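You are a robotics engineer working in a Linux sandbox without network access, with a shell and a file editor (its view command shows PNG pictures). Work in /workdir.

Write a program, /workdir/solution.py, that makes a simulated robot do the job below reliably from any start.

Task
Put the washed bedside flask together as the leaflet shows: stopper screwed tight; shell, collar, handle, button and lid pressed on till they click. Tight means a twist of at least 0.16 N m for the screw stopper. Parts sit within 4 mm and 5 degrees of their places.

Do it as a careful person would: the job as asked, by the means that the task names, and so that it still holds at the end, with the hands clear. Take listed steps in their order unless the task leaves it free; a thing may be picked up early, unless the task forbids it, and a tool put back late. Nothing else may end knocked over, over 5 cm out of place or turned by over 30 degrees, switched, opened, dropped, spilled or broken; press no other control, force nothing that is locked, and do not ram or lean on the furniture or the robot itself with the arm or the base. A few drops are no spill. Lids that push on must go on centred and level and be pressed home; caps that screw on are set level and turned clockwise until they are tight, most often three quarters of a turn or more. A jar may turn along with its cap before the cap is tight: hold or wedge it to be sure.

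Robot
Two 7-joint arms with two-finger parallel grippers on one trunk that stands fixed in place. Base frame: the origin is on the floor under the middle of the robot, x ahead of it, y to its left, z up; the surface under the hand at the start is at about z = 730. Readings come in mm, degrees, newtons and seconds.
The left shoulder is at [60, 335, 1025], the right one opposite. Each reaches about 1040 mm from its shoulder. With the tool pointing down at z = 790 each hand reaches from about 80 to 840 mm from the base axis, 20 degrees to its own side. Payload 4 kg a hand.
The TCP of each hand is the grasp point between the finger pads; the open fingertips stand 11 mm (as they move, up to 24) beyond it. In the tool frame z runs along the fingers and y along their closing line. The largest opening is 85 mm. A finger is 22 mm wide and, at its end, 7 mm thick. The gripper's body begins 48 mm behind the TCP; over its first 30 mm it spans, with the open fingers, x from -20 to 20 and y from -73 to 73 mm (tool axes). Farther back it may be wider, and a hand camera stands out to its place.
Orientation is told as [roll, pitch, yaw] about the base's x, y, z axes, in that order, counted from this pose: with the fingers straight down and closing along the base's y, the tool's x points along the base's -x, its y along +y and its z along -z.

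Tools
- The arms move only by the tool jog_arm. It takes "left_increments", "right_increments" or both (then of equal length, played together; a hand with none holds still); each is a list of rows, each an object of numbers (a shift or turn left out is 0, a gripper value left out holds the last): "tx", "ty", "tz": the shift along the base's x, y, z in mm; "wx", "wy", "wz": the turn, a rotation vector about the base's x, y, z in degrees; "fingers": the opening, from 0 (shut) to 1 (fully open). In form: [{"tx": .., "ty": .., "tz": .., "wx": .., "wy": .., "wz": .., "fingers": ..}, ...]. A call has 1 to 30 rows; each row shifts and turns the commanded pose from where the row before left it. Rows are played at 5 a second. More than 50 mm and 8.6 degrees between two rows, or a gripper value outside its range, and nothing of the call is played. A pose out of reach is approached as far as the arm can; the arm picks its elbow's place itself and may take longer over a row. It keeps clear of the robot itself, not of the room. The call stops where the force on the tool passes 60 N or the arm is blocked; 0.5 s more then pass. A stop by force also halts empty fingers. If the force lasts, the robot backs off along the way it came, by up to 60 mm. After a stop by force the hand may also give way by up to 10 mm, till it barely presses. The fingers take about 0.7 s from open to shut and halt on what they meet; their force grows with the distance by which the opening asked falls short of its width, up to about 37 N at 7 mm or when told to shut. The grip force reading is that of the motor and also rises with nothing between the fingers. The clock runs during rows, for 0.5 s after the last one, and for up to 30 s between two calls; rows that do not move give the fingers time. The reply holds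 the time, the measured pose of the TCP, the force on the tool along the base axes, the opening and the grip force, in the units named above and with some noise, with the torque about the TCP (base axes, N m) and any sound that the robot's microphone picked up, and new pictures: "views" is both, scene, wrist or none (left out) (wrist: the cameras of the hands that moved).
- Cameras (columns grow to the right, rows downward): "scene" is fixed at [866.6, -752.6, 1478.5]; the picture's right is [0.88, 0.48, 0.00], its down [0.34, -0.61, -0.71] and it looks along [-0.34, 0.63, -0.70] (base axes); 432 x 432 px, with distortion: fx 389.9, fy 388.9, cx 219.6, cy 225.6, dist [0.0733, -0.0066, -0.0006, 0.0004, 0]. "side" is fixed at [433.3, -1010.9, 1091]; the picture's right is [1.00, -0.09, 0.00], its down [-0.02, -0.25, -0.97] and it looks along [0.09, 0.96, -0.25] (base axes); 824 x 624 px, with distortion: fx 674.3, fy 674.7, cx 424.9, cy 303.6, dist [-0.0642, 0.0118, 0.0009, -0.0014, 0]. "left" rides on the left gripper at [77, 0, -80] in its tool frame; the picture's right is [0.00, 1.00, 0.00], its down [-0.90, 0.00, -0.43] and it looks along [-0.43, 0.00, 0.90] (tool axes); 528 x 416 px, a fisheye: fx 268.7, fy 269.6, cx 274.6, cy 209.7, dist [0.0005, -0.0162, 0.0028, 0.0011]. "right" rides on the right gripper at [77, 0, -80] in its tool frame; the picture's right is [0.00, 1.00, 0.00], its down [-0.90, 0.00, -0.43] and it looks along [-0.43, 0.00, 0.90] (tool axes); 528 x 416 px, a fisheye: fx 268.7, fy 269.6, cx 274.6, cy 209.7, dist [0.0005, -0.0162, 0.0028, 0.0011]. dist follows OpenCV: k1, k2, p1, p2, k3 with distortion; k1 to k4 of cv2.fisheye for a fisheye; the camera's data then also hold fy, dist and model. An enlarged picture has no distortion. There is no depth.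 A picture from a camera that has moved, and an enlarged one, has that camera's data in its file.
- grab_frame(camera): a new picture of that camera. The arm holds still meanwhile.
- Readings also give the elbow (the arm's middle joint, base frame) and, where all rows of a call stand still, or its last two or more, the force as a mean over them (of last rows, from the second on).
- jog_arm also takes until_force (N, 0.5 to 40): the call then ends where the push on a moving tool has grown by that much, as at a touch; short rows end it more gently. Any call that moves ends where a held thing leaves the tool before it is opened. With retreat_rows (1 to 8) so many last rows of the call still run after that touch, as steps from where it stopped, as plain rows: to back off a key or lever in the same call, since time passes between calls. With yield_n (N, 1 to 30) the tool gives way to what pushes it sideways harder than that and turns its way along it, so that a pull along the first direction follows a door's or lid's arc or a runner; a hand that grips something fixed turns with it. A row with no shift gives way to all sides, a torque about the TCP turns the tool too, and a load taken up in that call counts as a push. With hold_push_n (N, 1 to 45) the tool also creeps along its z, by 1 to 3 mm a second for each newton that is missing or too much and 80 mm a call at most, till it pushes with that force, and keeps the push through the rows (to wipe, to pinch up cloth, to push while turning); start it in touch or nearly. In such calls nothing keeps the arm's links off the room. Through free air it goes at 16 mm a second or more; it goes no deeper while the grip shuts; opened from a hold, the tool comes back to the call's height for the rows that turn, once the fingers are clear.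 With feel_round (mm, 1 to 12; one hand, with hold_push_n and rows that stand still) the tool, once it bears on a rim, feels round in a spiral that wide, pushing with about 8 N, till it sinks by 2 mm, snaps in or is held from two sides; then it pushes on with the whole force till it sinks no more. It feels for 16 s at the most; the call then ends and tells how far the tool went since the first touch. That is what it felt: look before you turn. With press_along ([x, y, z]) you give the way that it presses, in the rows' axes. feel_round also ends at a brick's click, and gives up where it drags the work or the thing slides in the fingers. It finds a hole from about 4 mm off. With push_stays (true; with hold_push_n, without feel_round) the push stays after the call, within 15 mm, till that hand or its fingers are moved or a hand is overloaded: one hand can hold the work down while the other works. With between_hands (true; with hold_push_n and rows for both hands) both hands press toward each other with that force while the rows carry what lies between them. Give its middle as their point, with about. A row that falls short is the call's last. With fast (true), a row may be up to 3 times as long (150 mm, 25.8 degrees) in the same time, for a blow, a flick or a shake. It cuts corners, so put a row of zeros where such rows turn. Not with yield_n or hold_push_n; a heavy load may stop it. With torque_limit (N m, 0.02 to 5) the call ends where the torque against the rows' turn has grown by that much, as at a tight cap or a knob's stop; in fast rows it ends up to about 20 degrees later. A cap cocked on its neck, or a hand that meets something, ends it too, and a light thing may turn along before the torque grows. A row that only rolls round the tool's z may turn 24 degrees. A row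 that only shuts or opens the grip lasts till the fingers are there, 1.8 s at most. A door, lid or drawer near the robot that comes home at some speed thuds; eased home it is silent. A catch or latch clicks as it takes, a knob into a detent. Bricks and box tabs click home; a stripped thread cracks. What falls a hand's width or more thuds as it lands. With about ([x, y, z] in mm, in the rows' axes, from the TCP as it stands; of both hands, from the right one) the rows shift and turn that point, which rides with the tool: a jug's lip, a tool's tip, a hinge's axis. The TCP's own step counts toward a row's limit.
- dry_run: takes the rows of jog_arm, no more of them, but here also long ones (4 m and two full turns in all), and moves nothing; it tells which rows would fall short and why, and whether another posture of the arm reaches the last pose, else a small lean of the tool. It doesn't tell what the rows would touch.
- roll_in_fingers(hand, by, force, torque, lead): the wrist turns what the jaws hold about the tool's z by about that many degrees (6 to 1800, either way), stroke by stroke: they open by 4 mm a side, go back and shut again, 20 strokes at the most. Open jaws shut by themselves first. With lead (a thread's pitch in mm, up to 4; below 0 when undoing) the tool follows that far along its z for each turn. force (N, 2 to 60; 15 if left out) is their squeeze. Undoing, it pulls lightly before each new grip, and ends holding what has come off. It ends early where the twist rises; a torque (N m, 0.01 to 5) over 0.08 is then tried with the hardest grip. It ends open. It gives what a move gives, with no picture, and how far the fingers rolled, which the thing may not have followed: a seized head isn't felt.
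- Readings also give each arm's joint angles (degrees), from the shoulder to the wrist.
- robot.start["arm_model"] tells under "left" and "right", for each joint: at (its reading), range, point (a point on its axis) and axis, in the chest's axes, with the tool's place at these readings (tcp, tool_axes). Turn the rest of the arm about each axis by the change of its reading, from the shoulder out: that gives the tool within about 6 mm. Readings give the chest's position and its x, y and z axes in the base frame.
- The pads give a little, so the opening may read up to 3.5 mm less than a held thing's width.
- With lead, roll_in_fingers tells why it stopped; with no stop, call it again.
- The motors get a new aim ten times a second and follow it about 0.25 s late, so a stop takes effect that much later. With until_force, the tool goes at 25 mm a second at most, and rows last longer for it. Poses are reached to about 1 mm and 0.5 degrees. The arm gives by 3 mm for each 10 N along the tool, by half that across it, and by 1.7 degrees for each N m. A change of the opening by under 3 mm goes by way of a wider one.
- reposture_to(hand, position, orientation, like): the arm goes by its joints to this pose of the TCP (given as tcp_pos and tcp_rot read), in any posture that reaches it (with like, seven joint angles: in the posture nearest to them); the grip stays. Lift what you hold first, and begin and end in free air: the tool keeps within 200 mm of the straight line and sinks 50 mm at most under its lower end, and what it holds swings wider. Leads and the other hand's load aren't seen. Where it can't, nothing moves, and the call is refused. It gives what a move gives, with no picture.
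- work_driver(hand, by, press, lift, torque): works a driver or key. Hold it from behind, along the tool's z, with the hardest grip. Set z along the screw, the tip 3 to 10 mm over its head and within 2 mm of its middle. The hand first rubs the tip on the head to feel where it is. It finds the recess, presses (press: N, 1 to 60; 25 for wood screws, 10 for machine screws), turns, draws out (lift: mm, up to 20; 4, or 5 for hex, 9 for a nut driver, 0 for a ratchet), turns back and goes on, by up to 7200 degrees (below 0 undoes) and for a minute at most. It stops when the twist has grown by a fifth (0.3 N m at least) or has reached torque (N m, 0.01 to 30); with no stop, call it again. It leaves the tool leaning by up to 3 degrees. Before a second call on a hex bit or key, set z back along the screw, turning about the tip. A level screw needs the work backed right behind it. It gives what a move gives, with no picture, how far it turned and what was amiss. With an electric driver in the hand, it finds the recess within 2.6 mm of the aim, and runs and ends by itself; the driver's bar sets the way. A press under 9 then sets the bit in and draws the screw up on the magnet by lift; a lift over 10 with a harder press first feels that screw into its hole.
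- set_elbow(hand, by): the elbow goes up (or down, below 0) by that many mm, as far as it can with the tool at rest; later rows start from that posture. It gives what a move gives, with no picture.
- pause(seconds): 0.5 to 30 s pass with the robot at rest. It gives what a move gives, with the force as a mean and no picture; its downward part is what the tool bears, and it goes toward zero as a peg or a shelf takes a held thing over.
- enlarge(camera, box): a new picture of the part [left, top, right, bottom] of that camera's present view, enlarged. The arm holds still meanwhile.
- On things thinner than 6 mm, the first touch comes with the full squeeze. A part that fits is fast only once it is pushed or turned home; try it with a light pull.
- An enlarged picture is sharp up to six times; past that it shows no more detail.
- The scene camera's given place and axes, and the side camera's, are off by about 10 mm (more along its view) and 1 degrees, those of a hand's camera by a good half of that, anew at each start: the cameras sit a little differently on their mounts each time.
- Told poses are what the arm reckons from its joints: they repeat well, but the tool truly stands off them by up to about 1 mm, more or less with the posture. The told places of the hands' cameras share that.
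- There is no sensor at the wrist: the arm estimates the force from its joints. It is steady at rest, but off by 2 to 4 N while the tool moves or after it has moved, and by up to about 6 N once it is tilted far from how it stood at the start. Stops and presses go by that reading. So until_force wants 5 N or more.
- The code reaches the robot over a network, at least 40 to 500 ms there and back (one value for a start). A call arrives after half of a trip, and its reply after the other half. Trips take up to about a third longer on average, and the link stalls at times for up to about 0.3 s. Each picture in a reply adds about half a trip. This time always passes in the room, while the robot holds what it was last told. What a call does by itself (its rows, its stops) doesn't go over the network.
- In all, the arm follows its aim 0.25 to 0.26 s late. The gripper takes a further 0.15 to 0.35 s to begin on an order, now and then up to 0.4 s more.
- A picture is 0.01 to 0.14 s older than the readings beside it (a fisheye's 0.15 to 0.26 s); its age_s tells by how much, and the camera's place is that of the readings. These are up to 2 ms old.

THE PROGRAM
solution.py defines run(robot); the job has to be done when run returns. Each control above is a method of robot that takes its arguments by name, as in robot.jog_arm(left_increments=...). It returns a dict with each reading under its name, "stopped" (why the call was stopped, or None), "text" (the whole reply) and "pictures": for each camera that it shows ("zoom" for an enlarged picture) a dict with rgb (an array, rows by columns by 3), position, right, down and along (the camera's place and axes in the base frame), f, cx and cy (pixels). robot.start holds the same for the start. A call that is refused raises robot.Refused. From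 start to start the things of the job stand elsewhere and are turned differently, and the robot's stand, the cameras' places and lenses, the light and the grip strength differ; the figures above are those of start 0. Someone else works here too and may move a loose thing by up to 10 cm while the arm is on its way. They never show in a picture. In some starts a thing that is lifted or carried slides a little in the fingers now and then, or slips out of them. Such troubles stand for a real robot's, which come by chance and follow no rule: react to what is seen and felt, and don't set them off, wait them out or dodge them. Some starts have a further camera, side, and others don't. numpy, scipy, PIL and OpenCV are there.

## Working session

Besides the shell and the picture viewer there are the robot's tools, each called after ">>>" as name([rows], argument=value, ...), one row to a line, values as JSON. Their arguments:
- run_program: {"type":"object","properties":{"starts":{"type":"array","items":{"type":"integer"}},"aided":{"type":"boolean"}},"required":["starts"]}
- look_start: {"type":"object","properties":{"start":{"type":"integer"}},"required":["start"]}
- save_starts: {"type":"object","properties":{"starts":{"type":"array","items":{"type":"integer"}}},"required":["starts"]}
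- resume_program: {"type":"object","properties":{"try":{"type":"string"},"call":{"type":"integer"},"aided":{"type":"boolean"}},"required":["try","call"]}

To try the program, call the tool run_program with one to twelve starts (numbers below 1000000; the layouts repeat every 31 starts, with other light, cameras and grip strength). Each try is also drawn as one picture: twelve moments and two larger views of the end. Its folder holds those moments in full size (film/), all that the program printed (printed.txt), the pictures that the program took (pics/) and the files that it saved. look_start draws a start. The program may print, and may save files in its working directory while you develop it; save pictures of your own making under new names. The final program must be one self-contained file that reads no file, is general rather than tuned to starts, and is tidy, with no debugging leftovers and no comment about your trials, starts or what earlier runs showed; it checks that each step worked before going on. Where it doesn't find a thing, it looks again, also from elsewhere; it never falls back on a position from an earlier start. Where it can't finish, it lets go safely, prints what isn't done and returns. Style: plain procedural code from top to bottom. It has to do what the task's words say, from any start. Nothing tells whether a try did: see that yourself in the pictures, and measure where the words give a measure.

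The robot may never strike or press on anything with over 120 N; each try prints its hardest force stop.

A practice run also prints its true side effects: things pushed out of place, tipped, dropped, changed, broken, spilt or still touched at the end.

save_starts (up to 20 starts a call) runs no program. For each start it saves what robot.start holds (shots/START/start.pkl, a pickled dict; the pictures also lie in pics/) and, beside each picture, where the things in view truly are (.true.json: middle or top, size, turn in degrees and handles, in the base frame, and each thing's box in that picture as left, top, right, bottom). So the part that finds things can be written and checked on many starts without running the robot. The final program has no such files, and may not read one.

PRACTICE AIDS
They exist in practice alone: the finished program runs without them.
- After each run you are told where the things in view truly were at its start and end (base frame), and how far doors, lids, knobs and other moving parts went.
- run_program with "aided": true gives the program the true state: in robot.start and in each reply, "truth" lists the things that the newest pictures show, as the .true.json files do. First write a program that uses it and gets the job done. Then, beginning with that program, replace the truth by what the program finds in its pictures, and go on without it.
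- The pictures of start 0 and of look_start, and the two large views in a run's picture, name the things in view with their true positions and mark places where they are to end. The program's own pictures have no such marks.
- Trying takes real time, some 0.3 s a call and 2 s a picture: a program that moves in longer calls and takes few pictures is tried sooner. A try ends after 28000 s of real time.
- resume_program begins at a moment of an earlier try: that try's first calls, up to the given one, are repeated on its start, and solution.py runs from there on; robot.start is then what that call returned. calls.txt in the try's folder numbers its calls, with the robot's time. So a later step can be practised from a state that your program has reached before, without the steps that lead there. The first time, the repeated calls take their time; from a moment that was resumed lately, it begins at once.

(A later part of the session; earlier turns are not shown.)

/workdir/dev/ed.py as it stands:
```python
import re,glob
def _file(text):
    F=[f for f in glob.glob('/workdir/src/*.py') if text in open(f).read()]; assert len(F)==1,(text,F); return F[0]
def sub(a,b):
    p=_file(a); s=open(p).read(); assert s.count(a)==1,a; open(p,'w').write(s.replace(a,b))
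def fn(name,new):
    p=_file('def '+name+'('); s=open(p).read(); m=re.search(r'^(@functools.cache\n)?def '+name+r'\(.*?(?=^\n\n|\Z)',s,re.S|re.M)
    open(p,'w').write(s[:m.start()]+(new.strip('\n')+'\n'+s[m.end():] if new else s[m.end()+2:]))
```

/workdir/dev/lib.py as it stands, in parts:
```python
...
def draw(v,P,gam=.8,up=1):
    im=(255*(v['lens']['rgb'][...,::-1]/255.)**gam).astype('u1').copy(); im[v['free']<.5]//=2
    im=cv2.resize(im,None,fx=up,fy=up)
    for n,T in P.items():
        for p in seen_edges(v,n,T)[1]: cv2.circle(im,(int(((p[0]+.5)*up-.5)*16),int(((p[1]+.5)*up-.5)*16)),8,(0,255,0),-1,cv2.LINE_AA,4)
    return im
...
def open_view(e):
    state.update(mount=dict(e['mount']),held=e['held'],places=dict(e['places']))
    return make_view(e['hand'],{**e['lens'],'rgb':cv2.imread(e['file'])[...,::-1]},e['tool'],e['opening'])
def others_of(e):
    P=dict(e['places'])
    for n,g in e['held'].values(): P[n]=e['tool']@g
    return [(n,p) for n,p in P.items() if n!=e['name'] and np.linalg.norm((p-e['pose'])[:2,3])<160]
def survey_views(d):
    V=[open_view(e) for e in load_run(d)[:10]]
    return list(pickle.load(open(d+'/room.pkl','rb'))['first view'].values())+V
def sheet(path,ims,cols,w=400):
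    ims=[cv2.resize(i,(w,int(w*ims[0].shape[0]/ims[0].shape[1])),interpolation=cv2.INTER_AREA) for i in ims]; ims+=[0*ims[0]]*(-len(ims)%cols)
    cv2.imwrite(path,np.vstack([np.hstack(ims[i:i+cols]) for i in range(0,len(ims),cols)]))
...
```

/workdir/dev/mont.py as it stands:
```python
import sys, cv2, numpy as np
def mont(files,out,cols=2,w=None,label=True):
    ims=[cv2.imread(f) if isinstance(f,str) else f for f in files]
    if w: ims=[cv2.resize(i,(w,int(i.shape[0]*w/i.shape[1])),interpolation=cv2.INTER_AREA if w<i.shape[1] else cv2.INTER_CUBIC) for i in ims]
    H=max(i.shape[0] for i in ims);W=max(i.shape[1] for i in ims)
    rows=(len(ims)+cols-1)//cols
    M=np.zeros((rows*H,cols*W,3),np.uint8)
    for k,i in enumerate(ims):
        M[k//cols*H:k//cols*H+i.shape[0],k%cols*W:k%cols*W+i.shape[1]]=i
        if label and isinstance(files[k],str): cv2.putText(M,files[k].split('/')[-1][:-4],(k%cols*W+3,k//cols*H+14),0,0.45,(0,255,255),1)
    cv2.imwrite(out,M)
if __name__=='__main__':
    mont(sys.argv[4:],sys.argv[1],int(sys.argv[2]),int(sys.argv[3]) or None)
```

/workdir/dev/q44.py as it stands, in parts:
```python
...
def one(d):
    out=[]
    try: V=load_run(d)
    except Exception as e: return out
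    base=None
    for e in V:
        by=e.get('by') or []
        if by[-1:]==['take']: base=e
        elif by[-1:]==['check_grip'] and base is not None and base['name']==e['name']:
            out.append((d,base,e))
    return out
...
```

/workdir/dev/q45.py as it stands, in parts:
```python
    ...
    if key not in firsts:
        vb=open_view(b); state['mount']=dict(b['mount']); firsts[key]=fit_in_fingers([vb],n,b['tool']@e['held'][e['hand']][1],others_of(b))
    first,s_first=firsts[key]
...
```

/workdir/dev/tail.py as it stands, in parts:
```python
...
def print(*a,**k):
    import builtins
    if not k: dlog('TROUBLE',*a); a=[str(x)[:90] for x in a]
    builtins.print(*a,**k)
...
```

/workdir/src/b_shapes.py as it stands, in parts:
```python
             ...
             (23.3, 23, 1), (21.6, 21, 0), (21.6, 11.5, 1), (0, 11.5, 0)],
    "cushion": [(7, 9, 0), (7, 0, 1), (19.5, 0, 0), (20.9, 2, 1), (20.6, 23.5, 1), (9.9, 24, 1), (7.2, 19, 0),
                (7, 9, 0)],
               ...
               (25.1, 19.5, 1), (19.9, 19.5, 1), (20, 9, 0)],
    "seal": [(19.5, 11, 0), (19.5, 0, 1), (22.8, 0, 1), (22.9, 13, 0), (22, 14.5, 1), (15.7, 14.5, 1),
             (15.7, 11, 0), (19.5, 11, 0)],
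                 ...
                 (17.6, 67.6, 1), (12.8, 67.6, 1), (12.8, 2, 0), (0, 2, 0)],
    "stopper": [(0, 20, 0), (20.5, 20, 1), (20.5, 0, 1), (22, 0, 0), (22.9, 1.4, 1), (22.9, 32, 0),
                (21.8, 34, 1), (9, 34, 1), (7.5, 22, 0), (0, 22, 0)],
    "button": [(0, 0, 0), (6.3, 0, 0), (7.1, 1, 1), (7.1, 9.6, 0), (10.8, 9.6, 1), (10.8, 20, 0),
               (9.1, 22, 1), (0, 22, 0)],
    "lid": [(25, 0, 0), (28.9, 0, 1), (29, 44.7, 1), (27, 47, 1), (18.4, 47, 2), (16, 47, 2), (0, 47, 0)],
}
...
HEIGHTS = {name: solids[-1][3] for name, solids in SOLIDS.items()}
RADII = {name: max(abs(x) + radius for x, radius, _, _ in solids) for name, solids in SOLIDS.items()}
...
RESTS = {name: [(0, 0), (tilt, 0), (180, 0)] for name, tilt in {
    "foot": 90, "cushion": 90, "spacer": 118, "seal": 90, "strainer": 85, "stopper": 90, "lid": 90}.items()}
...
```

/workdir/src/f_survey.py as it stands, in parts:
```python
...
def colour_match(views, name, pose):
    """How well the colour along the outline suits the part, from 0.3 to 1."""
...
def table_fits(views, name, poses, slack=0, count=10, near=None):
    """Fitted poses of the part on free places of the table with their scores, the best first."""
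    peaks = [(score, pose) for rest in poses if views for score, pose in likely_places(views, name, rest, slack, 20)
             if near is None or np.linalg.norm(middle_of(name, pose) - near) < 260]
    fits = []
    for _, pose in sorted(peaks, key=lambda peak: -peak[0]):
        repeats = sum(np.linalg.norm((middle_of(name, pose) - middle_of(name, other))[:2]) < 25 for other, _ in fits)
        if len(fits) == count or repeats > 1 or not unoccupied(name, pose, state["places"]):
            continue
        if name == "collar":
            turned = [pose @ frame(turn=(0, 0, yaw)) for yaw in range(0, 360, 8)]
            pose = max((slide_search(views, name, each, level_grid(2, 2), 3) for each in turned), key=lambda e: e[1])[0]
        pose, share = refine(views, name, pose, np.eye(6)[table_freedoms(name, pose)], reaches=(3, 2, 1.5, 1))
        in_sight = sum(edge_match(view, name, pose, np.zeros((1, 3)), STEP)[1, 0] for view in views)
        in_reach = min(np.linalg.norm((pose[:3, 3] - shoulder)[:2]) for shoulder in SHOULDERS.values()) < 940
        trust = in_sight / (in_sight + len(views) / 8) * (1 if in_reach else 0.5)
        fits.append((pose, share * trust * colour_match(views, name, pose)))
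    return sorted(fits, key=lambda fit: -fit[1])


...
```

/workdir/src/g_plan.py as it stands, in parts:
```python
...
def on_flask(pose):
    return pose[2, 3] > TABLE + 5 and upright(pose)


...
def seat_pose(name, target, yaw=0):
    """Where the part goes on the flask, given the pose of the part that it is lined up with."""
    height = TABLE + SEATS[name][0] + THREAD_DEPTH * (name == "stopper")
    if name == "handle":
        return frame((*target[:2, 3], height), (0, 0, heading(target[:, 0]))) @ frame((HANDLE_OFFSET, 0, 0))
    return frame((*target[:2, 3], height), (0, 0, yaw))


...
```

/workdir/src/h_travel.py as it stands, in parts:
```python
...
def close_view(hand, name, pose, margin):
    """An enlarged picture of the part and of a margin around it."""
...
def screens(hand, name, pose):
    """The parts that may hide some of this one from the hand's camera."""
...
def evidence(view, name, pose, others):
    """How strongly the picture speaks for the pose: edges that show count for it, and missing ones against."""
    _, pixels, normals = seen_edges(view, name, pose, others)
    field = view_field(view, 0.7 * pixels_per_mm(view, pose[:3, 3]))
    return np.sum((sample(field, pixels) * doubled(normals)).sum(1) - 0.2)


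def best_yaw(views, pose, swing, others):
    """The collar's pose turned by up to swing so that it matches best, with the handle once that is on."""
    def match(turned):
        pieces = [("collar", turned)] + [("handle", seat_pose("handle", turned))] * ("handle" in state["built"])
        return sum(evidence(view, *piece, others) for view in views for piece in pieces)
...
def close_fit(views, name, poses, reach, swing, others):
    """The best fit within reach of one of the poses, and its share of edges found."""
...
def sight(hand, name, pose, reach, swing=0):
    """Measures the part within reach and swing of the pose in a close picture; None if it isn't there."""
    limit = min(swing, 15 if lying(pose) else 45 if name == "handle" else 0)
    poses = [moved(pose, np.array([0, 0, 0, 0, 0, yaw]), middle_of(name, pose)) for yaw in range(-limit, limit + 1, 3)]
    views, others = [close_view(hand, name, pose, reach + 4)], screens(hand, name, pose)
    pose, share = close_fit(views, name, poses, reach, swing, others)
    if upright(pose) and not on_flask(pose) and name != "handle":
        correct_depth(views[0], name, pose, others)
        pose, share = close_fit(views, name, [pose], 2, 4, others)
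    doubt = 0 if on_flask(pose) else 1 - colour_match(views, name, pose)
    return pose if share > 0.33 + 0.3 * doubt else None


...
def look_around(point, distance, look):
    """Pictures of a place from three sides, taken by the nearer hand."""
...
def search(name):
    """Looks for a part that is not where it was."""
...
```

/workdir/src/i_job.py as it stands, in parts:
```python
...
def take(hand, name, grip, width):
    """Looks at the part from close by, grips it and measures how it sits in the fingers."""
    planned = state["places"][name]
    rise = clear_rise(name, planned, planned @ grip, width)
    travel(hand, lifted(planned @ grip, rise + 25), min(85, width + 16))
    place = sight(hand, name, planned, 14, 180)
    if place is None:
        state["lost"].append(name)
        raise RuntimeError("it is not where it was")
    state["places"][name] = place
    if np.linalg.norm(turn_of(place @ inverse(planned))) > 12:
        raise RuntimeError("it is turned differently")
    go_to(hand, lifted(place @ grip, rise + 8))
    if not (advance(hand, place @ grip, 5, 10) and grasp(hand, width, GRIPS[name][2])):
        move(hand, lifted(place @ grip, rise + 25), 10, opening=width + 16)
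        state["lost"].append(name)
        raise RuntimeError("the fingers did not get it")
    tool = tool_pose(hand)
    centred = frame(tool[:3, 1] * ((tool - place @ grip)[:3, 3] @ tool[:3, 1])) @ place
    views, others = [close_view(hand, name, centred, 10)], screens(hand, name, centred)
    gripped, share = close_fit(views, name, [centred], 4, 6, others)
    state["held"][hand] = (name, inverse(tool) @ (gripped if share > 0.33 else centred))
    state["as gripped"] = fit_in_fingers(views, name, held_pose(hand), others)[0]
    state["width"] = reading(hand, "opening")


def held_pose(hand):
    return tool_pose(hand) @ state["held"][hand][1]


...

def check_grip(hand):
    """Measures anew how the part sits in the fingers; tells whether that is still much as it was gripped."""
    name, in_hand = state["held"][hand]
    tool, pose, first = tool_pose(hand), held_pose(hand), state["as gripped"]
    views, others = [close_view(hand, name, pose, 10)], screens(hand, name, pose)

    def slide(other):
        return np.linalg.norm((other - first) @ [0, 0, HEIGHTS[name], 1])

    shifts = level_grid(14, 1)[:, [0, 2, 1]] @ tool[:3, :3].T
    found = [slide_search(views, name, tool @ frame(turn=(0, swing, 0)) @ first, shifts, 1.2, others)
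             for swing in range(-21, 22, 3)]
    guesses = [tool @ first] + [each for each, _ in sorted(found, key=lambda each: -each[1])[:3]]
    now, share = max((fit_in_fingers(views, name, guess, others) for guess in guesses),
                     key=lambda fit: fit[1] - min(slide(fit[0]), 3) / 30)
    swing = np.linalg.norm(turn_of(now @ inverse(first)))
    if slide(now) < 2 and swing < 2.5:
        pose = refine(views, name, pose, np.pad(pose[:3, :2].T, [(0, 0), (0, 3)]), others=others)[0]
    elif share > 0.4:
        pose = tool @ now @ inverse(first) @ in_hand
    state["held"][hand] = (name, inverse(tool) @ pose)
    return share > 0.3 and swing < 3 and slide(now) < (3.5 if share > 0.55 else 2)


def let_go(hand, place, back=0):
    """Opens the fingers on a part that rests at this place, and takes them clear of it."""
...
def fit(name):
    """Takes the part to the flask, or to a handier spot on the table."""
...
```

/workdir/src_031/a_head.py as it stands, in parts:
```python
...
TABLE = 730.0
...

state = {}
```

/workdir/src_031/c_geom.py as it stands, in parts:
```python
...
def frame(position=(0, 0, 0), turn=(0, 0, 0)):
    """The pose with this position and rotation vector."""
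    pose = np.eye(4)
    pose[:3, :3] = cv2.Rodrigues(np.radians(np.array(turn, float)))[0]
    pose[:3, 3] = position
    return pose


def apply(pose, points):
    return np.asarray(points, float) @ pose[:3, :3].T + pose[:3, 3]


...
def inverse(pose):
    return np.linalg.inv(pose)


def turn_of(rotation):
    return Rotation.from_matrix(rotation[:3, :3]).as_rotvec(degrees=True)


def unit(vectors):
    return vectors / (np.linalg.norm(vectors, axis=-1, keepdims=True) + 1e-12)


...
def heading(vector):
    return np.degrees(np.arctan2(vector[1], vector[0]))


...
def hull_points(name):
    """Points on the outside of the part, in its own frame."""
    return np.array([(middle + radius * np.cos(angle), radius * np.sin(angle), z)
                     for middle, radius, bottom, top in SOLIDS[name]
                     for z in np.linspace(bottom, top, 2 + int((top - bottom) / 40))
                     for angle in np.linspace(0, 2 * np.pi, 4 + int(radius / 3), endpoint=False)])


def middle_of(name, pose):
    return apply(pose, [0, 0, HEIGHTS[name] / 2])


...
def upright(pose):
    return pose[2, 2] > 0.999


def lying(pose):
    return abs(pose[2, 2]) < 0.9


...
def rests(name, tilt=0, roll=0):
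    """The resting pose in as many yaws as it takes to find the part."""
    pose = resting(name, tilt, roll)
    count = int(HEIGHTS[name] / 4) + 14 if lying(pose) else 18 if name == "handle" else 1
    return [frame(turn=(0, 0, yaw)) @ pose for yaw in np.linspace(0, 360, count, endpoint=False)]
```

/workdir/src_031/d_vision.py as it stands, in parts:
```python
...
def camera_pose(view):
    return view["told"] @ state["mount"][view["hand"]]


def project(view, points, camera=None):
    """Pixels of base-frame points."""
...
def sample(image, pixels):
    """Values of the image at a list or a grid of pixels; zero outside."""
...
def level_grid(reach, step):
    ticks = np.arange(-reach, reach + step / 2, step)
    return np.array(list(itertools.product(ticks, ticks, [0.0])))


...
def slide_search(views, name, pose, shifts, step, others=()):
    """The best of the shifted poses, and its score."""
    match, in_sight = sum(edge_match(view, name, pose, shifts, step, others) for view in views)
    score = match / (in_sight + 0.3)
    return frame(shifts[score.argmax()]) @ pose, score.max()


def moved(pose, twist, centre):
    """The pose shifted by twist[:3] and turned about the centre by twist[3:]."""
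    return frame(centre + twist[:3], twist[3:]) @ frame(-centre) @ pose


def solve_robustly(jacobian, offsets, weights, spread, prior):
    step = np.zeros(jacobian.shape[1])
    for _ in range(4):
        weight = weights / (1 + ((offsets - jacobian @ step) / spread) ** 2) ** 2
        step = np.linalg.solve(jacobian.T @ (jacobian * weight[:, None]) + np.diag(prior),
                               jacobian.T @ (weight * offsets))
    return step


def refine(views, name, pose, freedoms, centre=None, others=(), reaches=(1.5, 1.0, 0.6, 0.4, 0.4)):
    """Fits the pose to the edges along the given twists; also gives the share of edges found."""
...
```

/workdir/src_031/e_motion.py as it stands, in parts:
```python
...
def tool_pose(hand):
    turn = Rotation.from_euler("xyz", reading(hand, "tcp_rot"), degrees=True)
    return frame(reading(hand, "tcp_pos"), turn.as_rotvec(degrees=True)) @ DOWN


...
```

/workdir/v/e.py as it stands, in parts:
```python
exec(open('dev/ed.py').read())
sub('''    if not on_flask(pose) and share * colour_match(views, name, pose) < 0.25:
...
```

```bash
cd /workdir && export OPENBLAS_NUM_THREADS=1 && cp -r src src_033 && python - <<'E'
exec(open('dev/ed.py').read())
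sub('''[(7, 9, 0), (7, 0, 1), (19.5, 0, 0), (20.9, 2, 1),''','''[(7, 9, 0), (8.2, 0, 1), (19.7, 0, 2), (20.9, 2, 1),''')
sub('''[(19.5, 11, 0), (19.5, 0, 1), (22.8, 0, 1),''','''[(19.5, 11, 0), (20.8, 0, 1), (22.8, 0, 1),''')
sub('''[(0, 20, 0), (20.5, 20, 1), (20.5, 0, 1), (22, 0, 0), (22.9, 1.4, 1), (22.9, 32, 0),
                (21.8, 34, 1),''','''[(0, 19.5, 0), (19.3, 19.5, 1), (19.3, 3.4, 2), (20.3, 0, 1), (22.3, 0, 2), (22.9, 1.4, 1),
                (22.9, 32, 0), (21.8, 34, 1),''')
sub('''(6.3, 0, 0), (7.1, 1, 1), (7.1, 9.6, 0),''','''(6.2, 0, 1), (7.6, 3.6, 0), (7.6, 9.6, 0),''')
sub('''[(25, 0, 0), (28.9, 0, 1), (29, 44.7, 1), (27, 47, 1), (18.4, 47, 2), (16, 47, 2), (0, 47, 0)]''','''[(0, 42, 0), (23.8, 42, 1), (23.3, 5.4, 2), (25.7, 0, 1), (28.9, 0, 1), (29, 44.7, 1), (27, 47, 1),
            (18.4, 47, 2), (16, 47, 2), (0, 47, 0)]''')
E
cat > dev/q49.py <<'E'
# all rest hypotheses per inspect group
exec(open('/workdir/dev/lib.py').read()); cv2.setNumThreads(1)
out=pickle.load(open('v/insp.pkl','rb')); k=int(sys.argv[1]); R=[]
for i,(d,G,t) in enumerate(out):
    e=G[0]; n=e['name']
    if i%2!=k or n in('collar','liner','strainer','shell','foot','spacer'): continue
    views=[open_view(x) for x in G]; others=others_of(e); point=middle_of(n,e['pose']); F=[]
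    for angles in RESTS[n]:
        poses=[frame((*point[:2],TABLE))@r for r in rests(n,*angles)]
        fits=[close_fit(views,n,poses,20,180,others)]
        if lying(poses[0]):
            p=fits[0][0]; fits.append(close_fit(views,n,[moved(p,np.array([0,0,0,0,0,180+y]),middle_of(n,p)) for y in(-4,0,4)],8,180,others))
            fits=[refine(views,n,p,[*np.eye(6)[[0,1,2,5]],[0,0,0,-p[1,2],p[0,2],0]],middle_of(n,p),others,(3,2,1.5,1,.6,.4)) for p,s in fits]
        F+=[(angles,p,s,sum(evidence(v,n,p,others) for v in views)) for p,s in fits]
    R.append((i,F))
pickle.dump(R,open(f'v/hyp{k}.pkl','wb'))
E
time (python dev/q49.py 0 & python dev/q49.py 1; wait); cat > dev/q50.py <<'E'
exec(open('/workdir/dev/lib.py').read())
out=pickle.load(open('v/insp.pkl','rb')); R=pickle.load(open('v/hyp0.pkl','rb'))+pickle.load(open('v/hyp1.pkl','rb'))
for i,F in sorted(R,key=lambda r:(out[r[0]][1][0]['name'],(out[r[0]][2] or {}).get('tilt',0))):
    d,G,t=out[i]; F=sorted(F,key=lambda f:-f[2]); b=F[0]; o=[f for f in F if f[1][:3,2]@b[1][:3,2]<0.7][0]
    print(i,G[0]['name'][:4],t and t['tilt'],*[f"{np.degrees(np.arccos(np.clip(p[2,2],-1,1))):.0f}@{heading(p[:,2]):.0f} {s:.2f} {ev:.0f}" for a,p,s,ev in (b,o)],sep='|',end='   ')
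E
python dev/q50.py | fold -sw 180
```

```text
74|butt|0|0@0 0.93 72|180@0 0.35 27   77|butt|0|0@0 0.68 68|180@0 0.47 23   79|butt|0|0@0 0.78 75|56@-122 0.47 31   87|butt|0|0@0 0.89 80|59@-56 0.40 40   141|butt|0|64@60 0.19 
-30|91@-11 0.17 -32   86|butt|68|68@-89 0.80 77|73@94 0.41 2   75|butt|68|69@69 0.76 80|99@-35 0.44 11   76|butt|90|91@43 0.63 63|97@-140 0.48 18   122|butt|90|91@116 0.67 56|0@0 
0.41 14   121|butt|90|91@142 0.67 60|98@-38 0.48 26   28|butt|180|180@0 0.75 106|0@0 0.54 39   35|butt|180|180@0 0.83 111|68@59 0.49 24   52|cush|0|90@60 0.39 8|180@0 0.37 41   
56|cush|0|90@106 0.44 49|0@0 0.43 138   41|cush|0|90@121 0.47 77|0@0 0.45 123   53|cush|0|0@0 0.71 200|180@0 0.51 207   133|cush|0|0@0 0.55 179|180@0 0.51 160   143|cush|0|0@0 
0.70 223|180@0 0.56 212   51|cush|90|90@4 0.66 130|90@-176 0.63 107   40|cush|180|180@0 0.74 136|0@0 0.52 78   55|cush|180|180@0 0.69 226|0@0 0.57 126   150|hand|None|90@180 0.60 
344|89@-0 0.52 259   26|hand|90|90@-88 0.55 238|88@91 0.45 168   34|hand|90|90@-109 0.59 327|89@71 0.40 233   42|hand|90|90@98 0.74 359|90@-82 0.65 281   44|hand|90|91@98 0.69 
360|90@-82 0.65 291   46|hand|90|90@98 0.75 366|90@-82 0.69 295   48|hand|90|91@98 0.73 360|90@-82 0.63 293   5|hand|90|87@-86 0.55 257|90@94 0.46 197   43|hand|90|92@98 0.72 
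354|91@-82 0.66 285   45|hand|90|90@98 0.74 365|90@-82 0.67 291   47|hand|90|90@98 0.74 369|90@-82 0.67 298   85|hand|90|89@124 0.48 231|92@-55 0.46 321   93|hand|90|89@-65 0.60 
299|91@114 0.55 193   149|hand|90|90@-74 0.67 280|89@106 0.52 201   78|lid|0|0@0 0.92 378|89@-78 0.30 -4   97|lid|0|0@0 0.71 319|180@0 0.29 34   96|lid|90|90@-159 0.65 175|91@21 
0.50 127   13|lid|90|90@-42 0.72 196|93@138 0.46 127   31|lid|90|90@76 0.67 149|92@-104 0.43 135   123|lid|90|90@-78 0.76 163|92@102 0.48 88   127|lid|90|90@-129 0.81 230|93@50 
0.59 192   124|lid|180|180@0 0.77 375|0@0 0.31 126   125|lid|180|180@0 0.69 359|0@0 0.34 112   102|seal|90|90@15 0.72 217|90@-165 0.64 196   104|seal|90|90@15 0.77 221|90@-165 
0.62 197   108|seal|90|90@-165 0.64 189|90@15 0.57 209   36|seal|180|180@0 0.77 299|0@0 0.49 214   100|seal|180|180@0 0.85 316|0@0 0.49 223   11|seal|180|180@0 0.51 282|0@0 0.49 
212   101|seal|180|180@0 0.41 155|91@-30 0.39 136   103|seal|180|180@0 0.84 313|0@0 0.48 223   105|seal|180|180@0 0.90 329|0@0 0.47 230   4|stop|0|0@0 0.64 238|180@0 0.31 114   
24|stop|90|90@97 0.73 186|90@-83 0.59 158   120|stop|90|90@-88 0.70 189|91@92 0.60 161   99|stop|90|90@-150 0.71 218|90@30 0.61 187   119|stop|90|90@-90 0.68 231|90@90 0.55 196   
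30|stop|162|0@0 0.48 95|180@0 0.47 187   6|stop|180|180@0 0.71 373|0@0 0.58 120   92|stop|180|180@0 0.62 376|0@0 0.57 149   98|stop|180|180@0 0.56 342|0@0 0.43 134   
118|stop|180|180@0 0.74 393|0@0 0.65 160   130|stop|180|180@0 0.64 396|0@0 0.53 162   131|stop|180|180@0 0.60 361|0@0 0.56 151   
real	1m57.166s
user	3m38.861s
sys	0m0.837s
```

```bash
cd /workdir && export OPENBLAS_NUM_THREADS=1 && cat > dev/q51.py <<'E'
exec(open('/workdir/dev/lib.py').read())
out=pickle.load(open('v/insp.pkl','rb')); R=dict(pickle.load(open('v/hyp0.pkl','rb'))+pickle.load(open('v/hyp1.pkl','rb'))); ims=[]
for i in map(int,sys.argv[1:]):
    d,G,t=out[i]; n=G[0]['name']; m=max(f[3] for f in R[i]); p=max(R[i],key=lambda f:f[2]+.25*f[3]/m)[1]; print(i,d,G[-1]['n'])
    for x in (G*3)[:3]:
        v=open_view(x); px=project(v,apply(p,hull_points(n))); c=px.mean(0); h=np.ptp(px,axis=0).max()*.6
        im=draw(v,{n:p},up=2); a,b=[tuple(np.int32(2*project(v,apply(p,[0,0,z])))) for z in (HEIGHTS[n]/2,HEIGHTS[n]+8)]; cv2.arrowedLine(im,a,b,(255,0,255),2)
        im=cv2.getRectSubPix(im,(int(4*h),int(4*h)),tuple(2*c)); im=cv2.resize(im,(400,400)); cv2.putText(im,f'{i}',(5,20),0,.6,(0,0,255),2); ims.append(im)
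sheet('v/a.png',ims,6,280)
E
python dev/q51.py 102 108 85 51 52 104; grep -h -e "PLAN seal\|INSPECT seal" runs/032_start15/dev.txt | cut -c1-110 | head -12
```

```text
102 runs/032_start25 201
108 runs/032_start25 359
85 runs/032_start11 842
51 runs/030_start2 217
52 runs/030_start2 280
104 runs/032_start25 241
[197 649s] INSPECT seal 0.31 [541.5 -48.  748.1] axis [ 0.4  0.9 -0. ] [0.09, 0.28, 0.31, 0.08] err [   3.5 -1
[211 685s] INSPECT seal 0.56 [534.4 -64.5 737.2] axis [ 0.  0. -1.] [0.42, 0.25, 0.24, 0.56] err [  -3.6 -196.
[211 685s] PLAN seal 8.1 left tilt 25.0 goal [598.1 -74.7 744.5] -150.0
[232 749s] INSPECT seal 0.53 [599.1 -72.  737.2] axis [ 0.  0. -1.] [0.46, 0.21, 0.23, 0.53] err [  61.1 -204.
[232 749s] PLAN seal 13.7 right tilt -45.0 goal [601.7 -81.  752.9] 30.0
[254 815s] INSPECT seal 0.63 [595.5 -76.8 754.4] axis [ 0.5 -0.9 -0. ] [0.21, 0.5, 0.63, 0.27] err [  57.5 -20
[254 815s] PLAN seal 4.8 right tilt -75.0 goal [548.4 -20.7 749.7] -75.0
[274 882s] INSPECT seal 0.65 [545.9 -10.7 737.2] axis [ 0.  0. -1.] [0.51, 0.26, 0.23, 0.65] err [   7.9 -142.
[274 882s] PLAN seal 14.4 right tilt 45.0 goal [598.1 -82.  752.9] -0.0
[297 949s] INSPECT seal 0.58 [594.9 -75.8 753.1] axis [ 0. -1. -0.] [0.18, 0.58, 0.58, 0.17] err [  56.9 -207.
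[297 949s] PLAN seal 5.6 right tilt -55.0 goal [548.9 -22.2 744.7] -56.0
[317 1024s] INSPECT seal 0.75 [548.9 -23.4 737.2] axis [ 0.  0. -1.] [0.51, 0.27, 0.3, 0.75] err [  10.9 -155.
```

View /workdir/v/a.png

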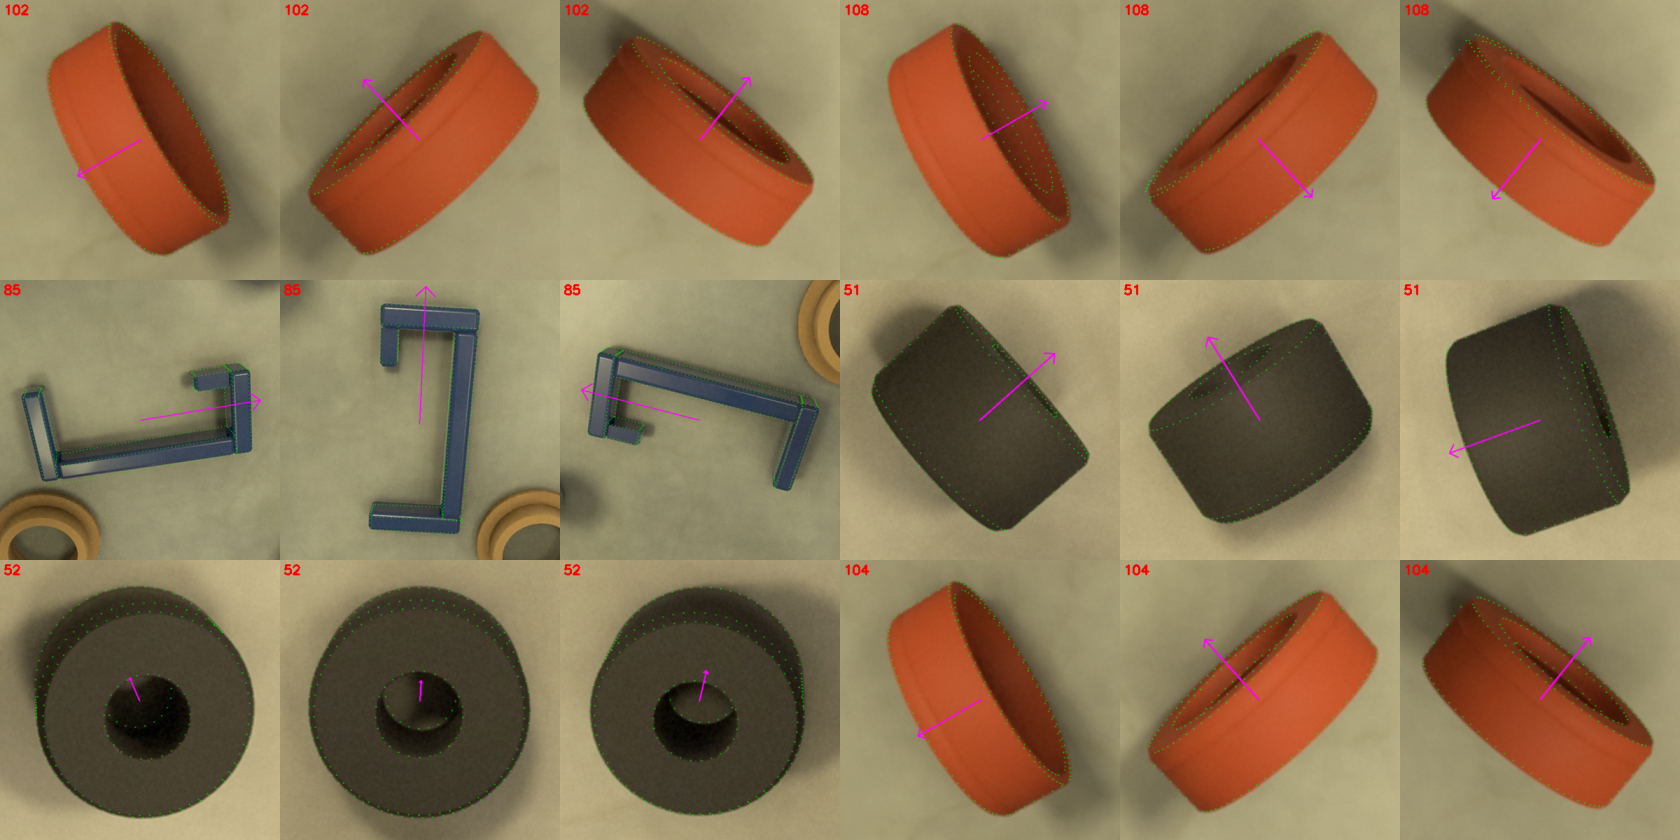

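```bash
cd /workdir && export OPENBLAS_NUM_THREADS=1 && cat > dev/q52.py <<'E'
exec(open('/workdir/dev/lib.py').read())
out=pickle.load(open('v/insp.pkl','rb')); ims=[]
def unroll(views,p):
    a,z=np.meshgrid(np.radians(np.arange(0,360,.75)),np.arange(150,0,-.5)); N=np.dstack([np.cos(a),np.sin(a),0*a]); P=apply(p,35.8*N+z[...,None]*[0,0,1]); best=0*a; im=np.zeros((*a.shape,3))
    for v in views:
        px=project(v,P); c=(unit(camera_pose(v)[:3,3]-P)*(N@p[:3,:3].T)).sum(2)*sample(v['free'],px); m=c>np.maximum(best,.1); im[m]=(np.exp(sample(v['log'],px))-20)[m]; best=np.maximum(best,c)
    return im[...,::-1].clip(0,255).astype('u1')
for d,G,t in out:
    if G[0]['name']=='shell' and t['tilt']>45 and len(ims)<8:
        views=[open_view(x) for x in G]; p,s=close_fit(views,'shell',[frame((*t['centre'][:2],TABLE))@r for r in rests('shell',90)],6,0,[]); ims.append(unroll(views,p))
for d in ('033_start33','033_start36','033_start40','033_start46'):
    n=min(int(f.split('state')[-1][:-4]) for f in glob.glob(f'runs/{d}/state*.pkl')); V=survey_views('runs/'+d); state.update(pickle.load(open(f'runs/{d}/state{n}.pkl','rb'))); ims.append(unroll(V,state['places']['shell']))
sheet('v/a.png',ims,4,400)
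E
python dev/q52.py
```

```text
(no output)
```

View /workdir/v/a.png

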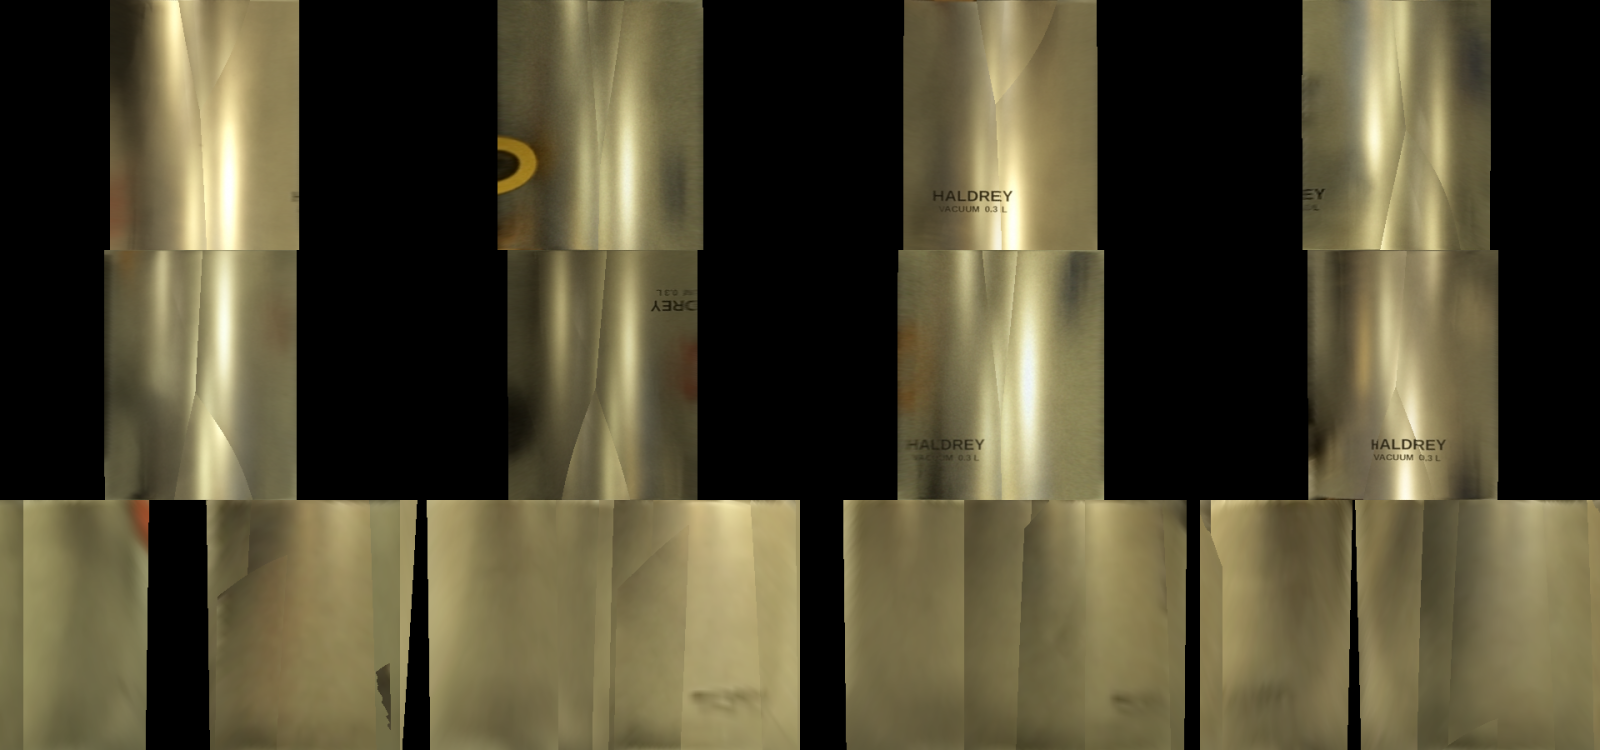

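```bash
cd /workdir && export OPENBLAS_NUM_THREADS=1 && python - <<'E'
exec(open('dev/ed.py').read())
fn('fit_in_fingers','''
def fit_in_fingers(views, name, pose, others, swings=False):
    """Fits a held part that is free to slide, or also to swing; gives its pose in the tool's frame and the share."""
    tool = views[0]["tool"]
    pose, share = refine(views, name, pose, [*np.eye(3, 6), [0, 0, 0, *tool[:3, 1] * swings]], tool[:3, 3], others)
    return inverse(tool) @ pose, share
''')
sub('''fit_in_fingers(views, name, held_pose(hand), others)[0]''','''fit_in_fingers(views, name, held_pose(hand), others)''')
fn('check_grip','''
def check_grip(hand):
    """Measures anew how the part sits in the fingers; tells whether that is still much as it was gripped."""
    (name, in_hand), (first, first_share) = state["held"][hand], state["as gripped"]
    tool, pose = tool_pose(hand), held_pose(hand)
    views, others = [close_view(hand, name, pose, 10)], screens(hand, name, pose)

    def slide(other):
        return np.linalg.norm((other - first) @ [0, 0, HEIGHTS[name], 1])

    def swing(other):
        return np.linalg.norm(turn_of(other @ inverse(first)))

    shifts = level_grid(14, 1)[:, [0, 2, 1]] @ tool[:3, :3].T
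    guesses = [tool @ first, slide_search(views, name, tool @ first, shifts, 1.2, others)[0]]
    now, share = max((fit_in_fingers(views, name, guess, others, swings) for guess in guesses for swings in (False, True)),
                     key=lambda fit: fit[1] - min(slide(fit[0]), 3) / 30 - swing(fit[0]) / 30)
    shows = share > 0.55 * first_share
    if slide(now) < 2 and swing(now) < 2.5:
        pose = refine(views, name, pose, np.pad(pose[:3, :2].T, [(0, 0), (0, 3)]), others=others)[0]
    elif shows:
        pose = tool @ now @ inverse(first) @ in_hand
    state["held"][hand] = (name, inverse(tool) @ pose)
    return shows and swing(now) < 3 and slide(now) < (3.5 if share > 0.55 else 2)
''')
fn('inspect','''
def resting_fits(views, name, point, others):
    """Fits of the part near the point in each way that it may rest; a lying one is also tried end for end."""
    for angles in RESTS[name]:
        pose, share = close_fit(views, name, [frame((*point[:2], TABLE)) @ rest for rest in rests(name, *angles)], 20, 180, others)
        if not lying(pose):
            yield pose, share
            continue
        swapped = [turned(name, pose, (0, 0, yaw)) for yaw in (176, 180, 184)]
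        for each in pose, close_fit(views, name, swapped, 8, 180, others)[0]:
            freedoms = [*np.eye(6)[[0, 1, 2, 5]], [0, 0, 0, -each[1, 2], each[0, 2], 0]]
            yield refine(views, name, each, freedoms, middle_of(name, each), others, LONG_REACHES)


def leaning_fit(views, name, pose, others):
    """The best fit near the pose for a part that is propped up on something."""
    shifts = np.vstack([level_grid(9, 3) + [0, 0, rise] for rise in range(0, 25, 3)])
    found = [slide_search(views, name, turned(name, pose, turn), shifts, 2.5, others) for turn in level_grid(24, 8)]
    pose = max(found, key=lambda each: each[1])[0]
    return refine(views, name, pose, np.eye(6), middle_of(name, pose), others, LONG_REACHES)


def lettering(view, pose):
    """How much of the dark lettering near the lower end of the shell shows where this pose would have it."""
    angles = np.radians(np.arange(360))
    outward = np.column_stack([np.cos(angles), np.sin(angles), 0 * angles]) @ pose[:3, :3].T
    rings = np.array([RADII["shell"] * outward + apply(pose, [0, 0, z]) for z in (17, 40, 31, 32.5, 34)])
    pixels = project(view, rings[:, (unit(camera_pose(view)[:3, 3] - rings[3]) * outward).sum(1) > 0.15])
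    light = sample(view["log"], pixels).mean(2) * sample(view["free"], pixels).min(0)
    return np.sum(light[:2].min(0) - light[2:].min(0) > 0.1)


def inspect(name, guess):
    """Tells from close by how the part rests near the guess, and how well that fits."""
    point = middle_of(name, guess)
    distance = max(150, HEIGHTS[name] + 40)
    views = look_around(point, distance, functools.partial(close_view, name=name, pose=guess, margin=30))
    others = screens(state["working"], name, guess)
    if not views:
        return guess, 0.0
    if on_flask(guess):
        return close_fit(views, name, [guess], 2, 180, others)

    def merit(fit):
        signs = sum(evidence(view, name, fit[0], others) + 3 * (name == "shell" and lettering(view, fit[0])) for view in views)
        return np.sqrt(fit[1]) * max(signs, 1)

    fits = sorted(resting_fits(views, name, point, others), key=merit, reverse=True)
    pose, share = fits[0]
    if 0.2 < share < 0.55:
        leaning = [leaning_fit(views, name, each, others) for each, _ in fits[:3]]
        pose, share = max([fits[0]] + [fit for fit in leaning if fit[1] > share + 0.12 and not upright(fit[0])], key=merit)
    return pose, share * colour_match(views, name, pose)
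''')
sub('''moved(pose, np.array([0, 0, 0, 0, 0, yaw]), middle_of(name, pose)) for yaw in range(-limit''','''turned(name, pose, (0, 0, yaw)) for yaw in range(-limit''')
sub('''def solve_robustly(''','''def turned(name, pose, turn):
    """The part's pose turned about its middle."""
    return moved(pose, np.array([0, 0, 0, *turn]), middle_of(name, pose))


def solve_robustly(''')
sub('''    def match(turned):
        pieces = [("collar", turned)] + [("handle", seat_pose("handle", turned))] * ("handle" in state["built"])''','''    def match(collar):
        pieces = [("collar", collar)] + [("handle", seat_pose("handle", collar))] * ("handle" in state["built"])''')
sub('''            turned = [pose @ frame(turn=(0, 0, yaw)) for yaw in range(0, 360, 8)]
            pose = max((slide_search(views, name, each, level_grid(2, 2), 3) for each in turned), key=lambda e: e[1])[0]''','''            rolls = [pose @ frame(turn=(0, 0, yaw)) for yaw in range(0, 360, 8)]
            pose = max((slide_search(views, name, roll, level_grid(2, 2), 3) for roll in rolls), key=lambda each: each[1])[0]''')
sub('''
state = {}
''','''# How far from their expected places edges are looked for, round by round, in fitting a roughly known pose.
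LONG_REACHES = (3, 2, 1.5, 1, 0.6, 0.4)

state = {}
''')
E
cat > dev/q53.py <<'E'
# replays inspect on the collected groups; prints the doubtful ones
exec(open('/workdir/dev/lib.py').read()); cv2.setNumThreads(1)
out=pickle.load(open('v/insp.pkl','rb')); k=int(sys.argv[1]); R={}
for i,(d,G,t) in enumerate(out):
    e=G[0]; n=e['name']
    if i%2!=k or not re.search(sys.argv[2],n) or i in range(43,49): continue
    views=[open_view(x) for x in G]; look_around=lambda *a:views; state['working']=e['hand']; tool_pose=lambda h:e['tool']; state['white']=pickle.load(open(glob.glob(d+'/state*.pkl')[0],'rb'))['white']
    t0=time.time(); p,s=inspect(n,e['pose']); R[i]=p,s; tilt=np.degrees(np.arccos(np.clip(p[2,2],-1,1)))
    if t and (abs(tilt-t['tilt'])>5 or s<.45 or n=='shell'): print(i,d[5:8]+d[14:],e['n'],n,f"{tilt:.0f}/{t['tilt']} {s:.2f} z {middle_of(n,p)[2]-t['centre'][2]:.0f}",*[sum(lettering(v,q) for v in views) for q in (p,turned(n,p,(0,0,180)))]*(n=='shell'),end=' | ',flush=True)
pickle.dump(R,open(f'v/ins{k}.pkl','wb'))
E
time (python dev/q53.py 0 . > v/o0 2>&1 & python dev/q53.py 1 . > v/o1 2>&1; wait); cat v/o0 v/o1 | fold -sw 180
```

```text
10 02919 205 shell 90/90 0.59 z 0 2 0 | 18 02927 53 shell 90/90 0.65 z 0 14 0 | 22 02927 154 collar 180/174 0.43 z -5 | 52 0302 232 cushion 180/0 0.37 z 0 | 54 03028 54 shell 0/0 
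0.67 z 0 7 7 | 56 03030 90 cushion 0/0 0.43 z 0 | 88 03215 103 shell 90/90 0.81 z 0 77 2 | 94 03219 194 liner 89/90 0.37 z -2 | 106 03225 304 collar 105/106 0.42 z 2 | 114 03226 
39 liner 90/90 0.44 z -1 | 132 03229 323 strainer 85/86 0.21 z -0 | 140 0325 150 shell 89/90 0.73 z -1 166 0 | 1 02913 75 shell 91/90 0.59 z 1 0 6 | 17 02924 282 shell 91/90 0.60 
z -1 154 0 | 39 0297 276 shell 90/90 0.77 z 1 0 0 | 81 03211 139 liner 89/90 0.42 z -1 | 89 03215 415 liner 89/0 0.36 z -52 | 91 03219 82 shell 90/90 0.77 z -0 98 0 | 95 03219 207 
liner 89/90 0.41 z -3 | 101 03225 153 seal 180/180 0.41 z 0 | 113 03225 582 shell 90/90 0.55 z -1 174 0 | 135 03229 432 strainer 87/85 0.31 z 2 | 141 0325 215 button 64/0 0.06 z 
-5 | 147 0329 169 shell 90/90 0.47 z 0 154 0 | 
real	8m52.251s
user	17m21.558s
sys	0m1.512s
```

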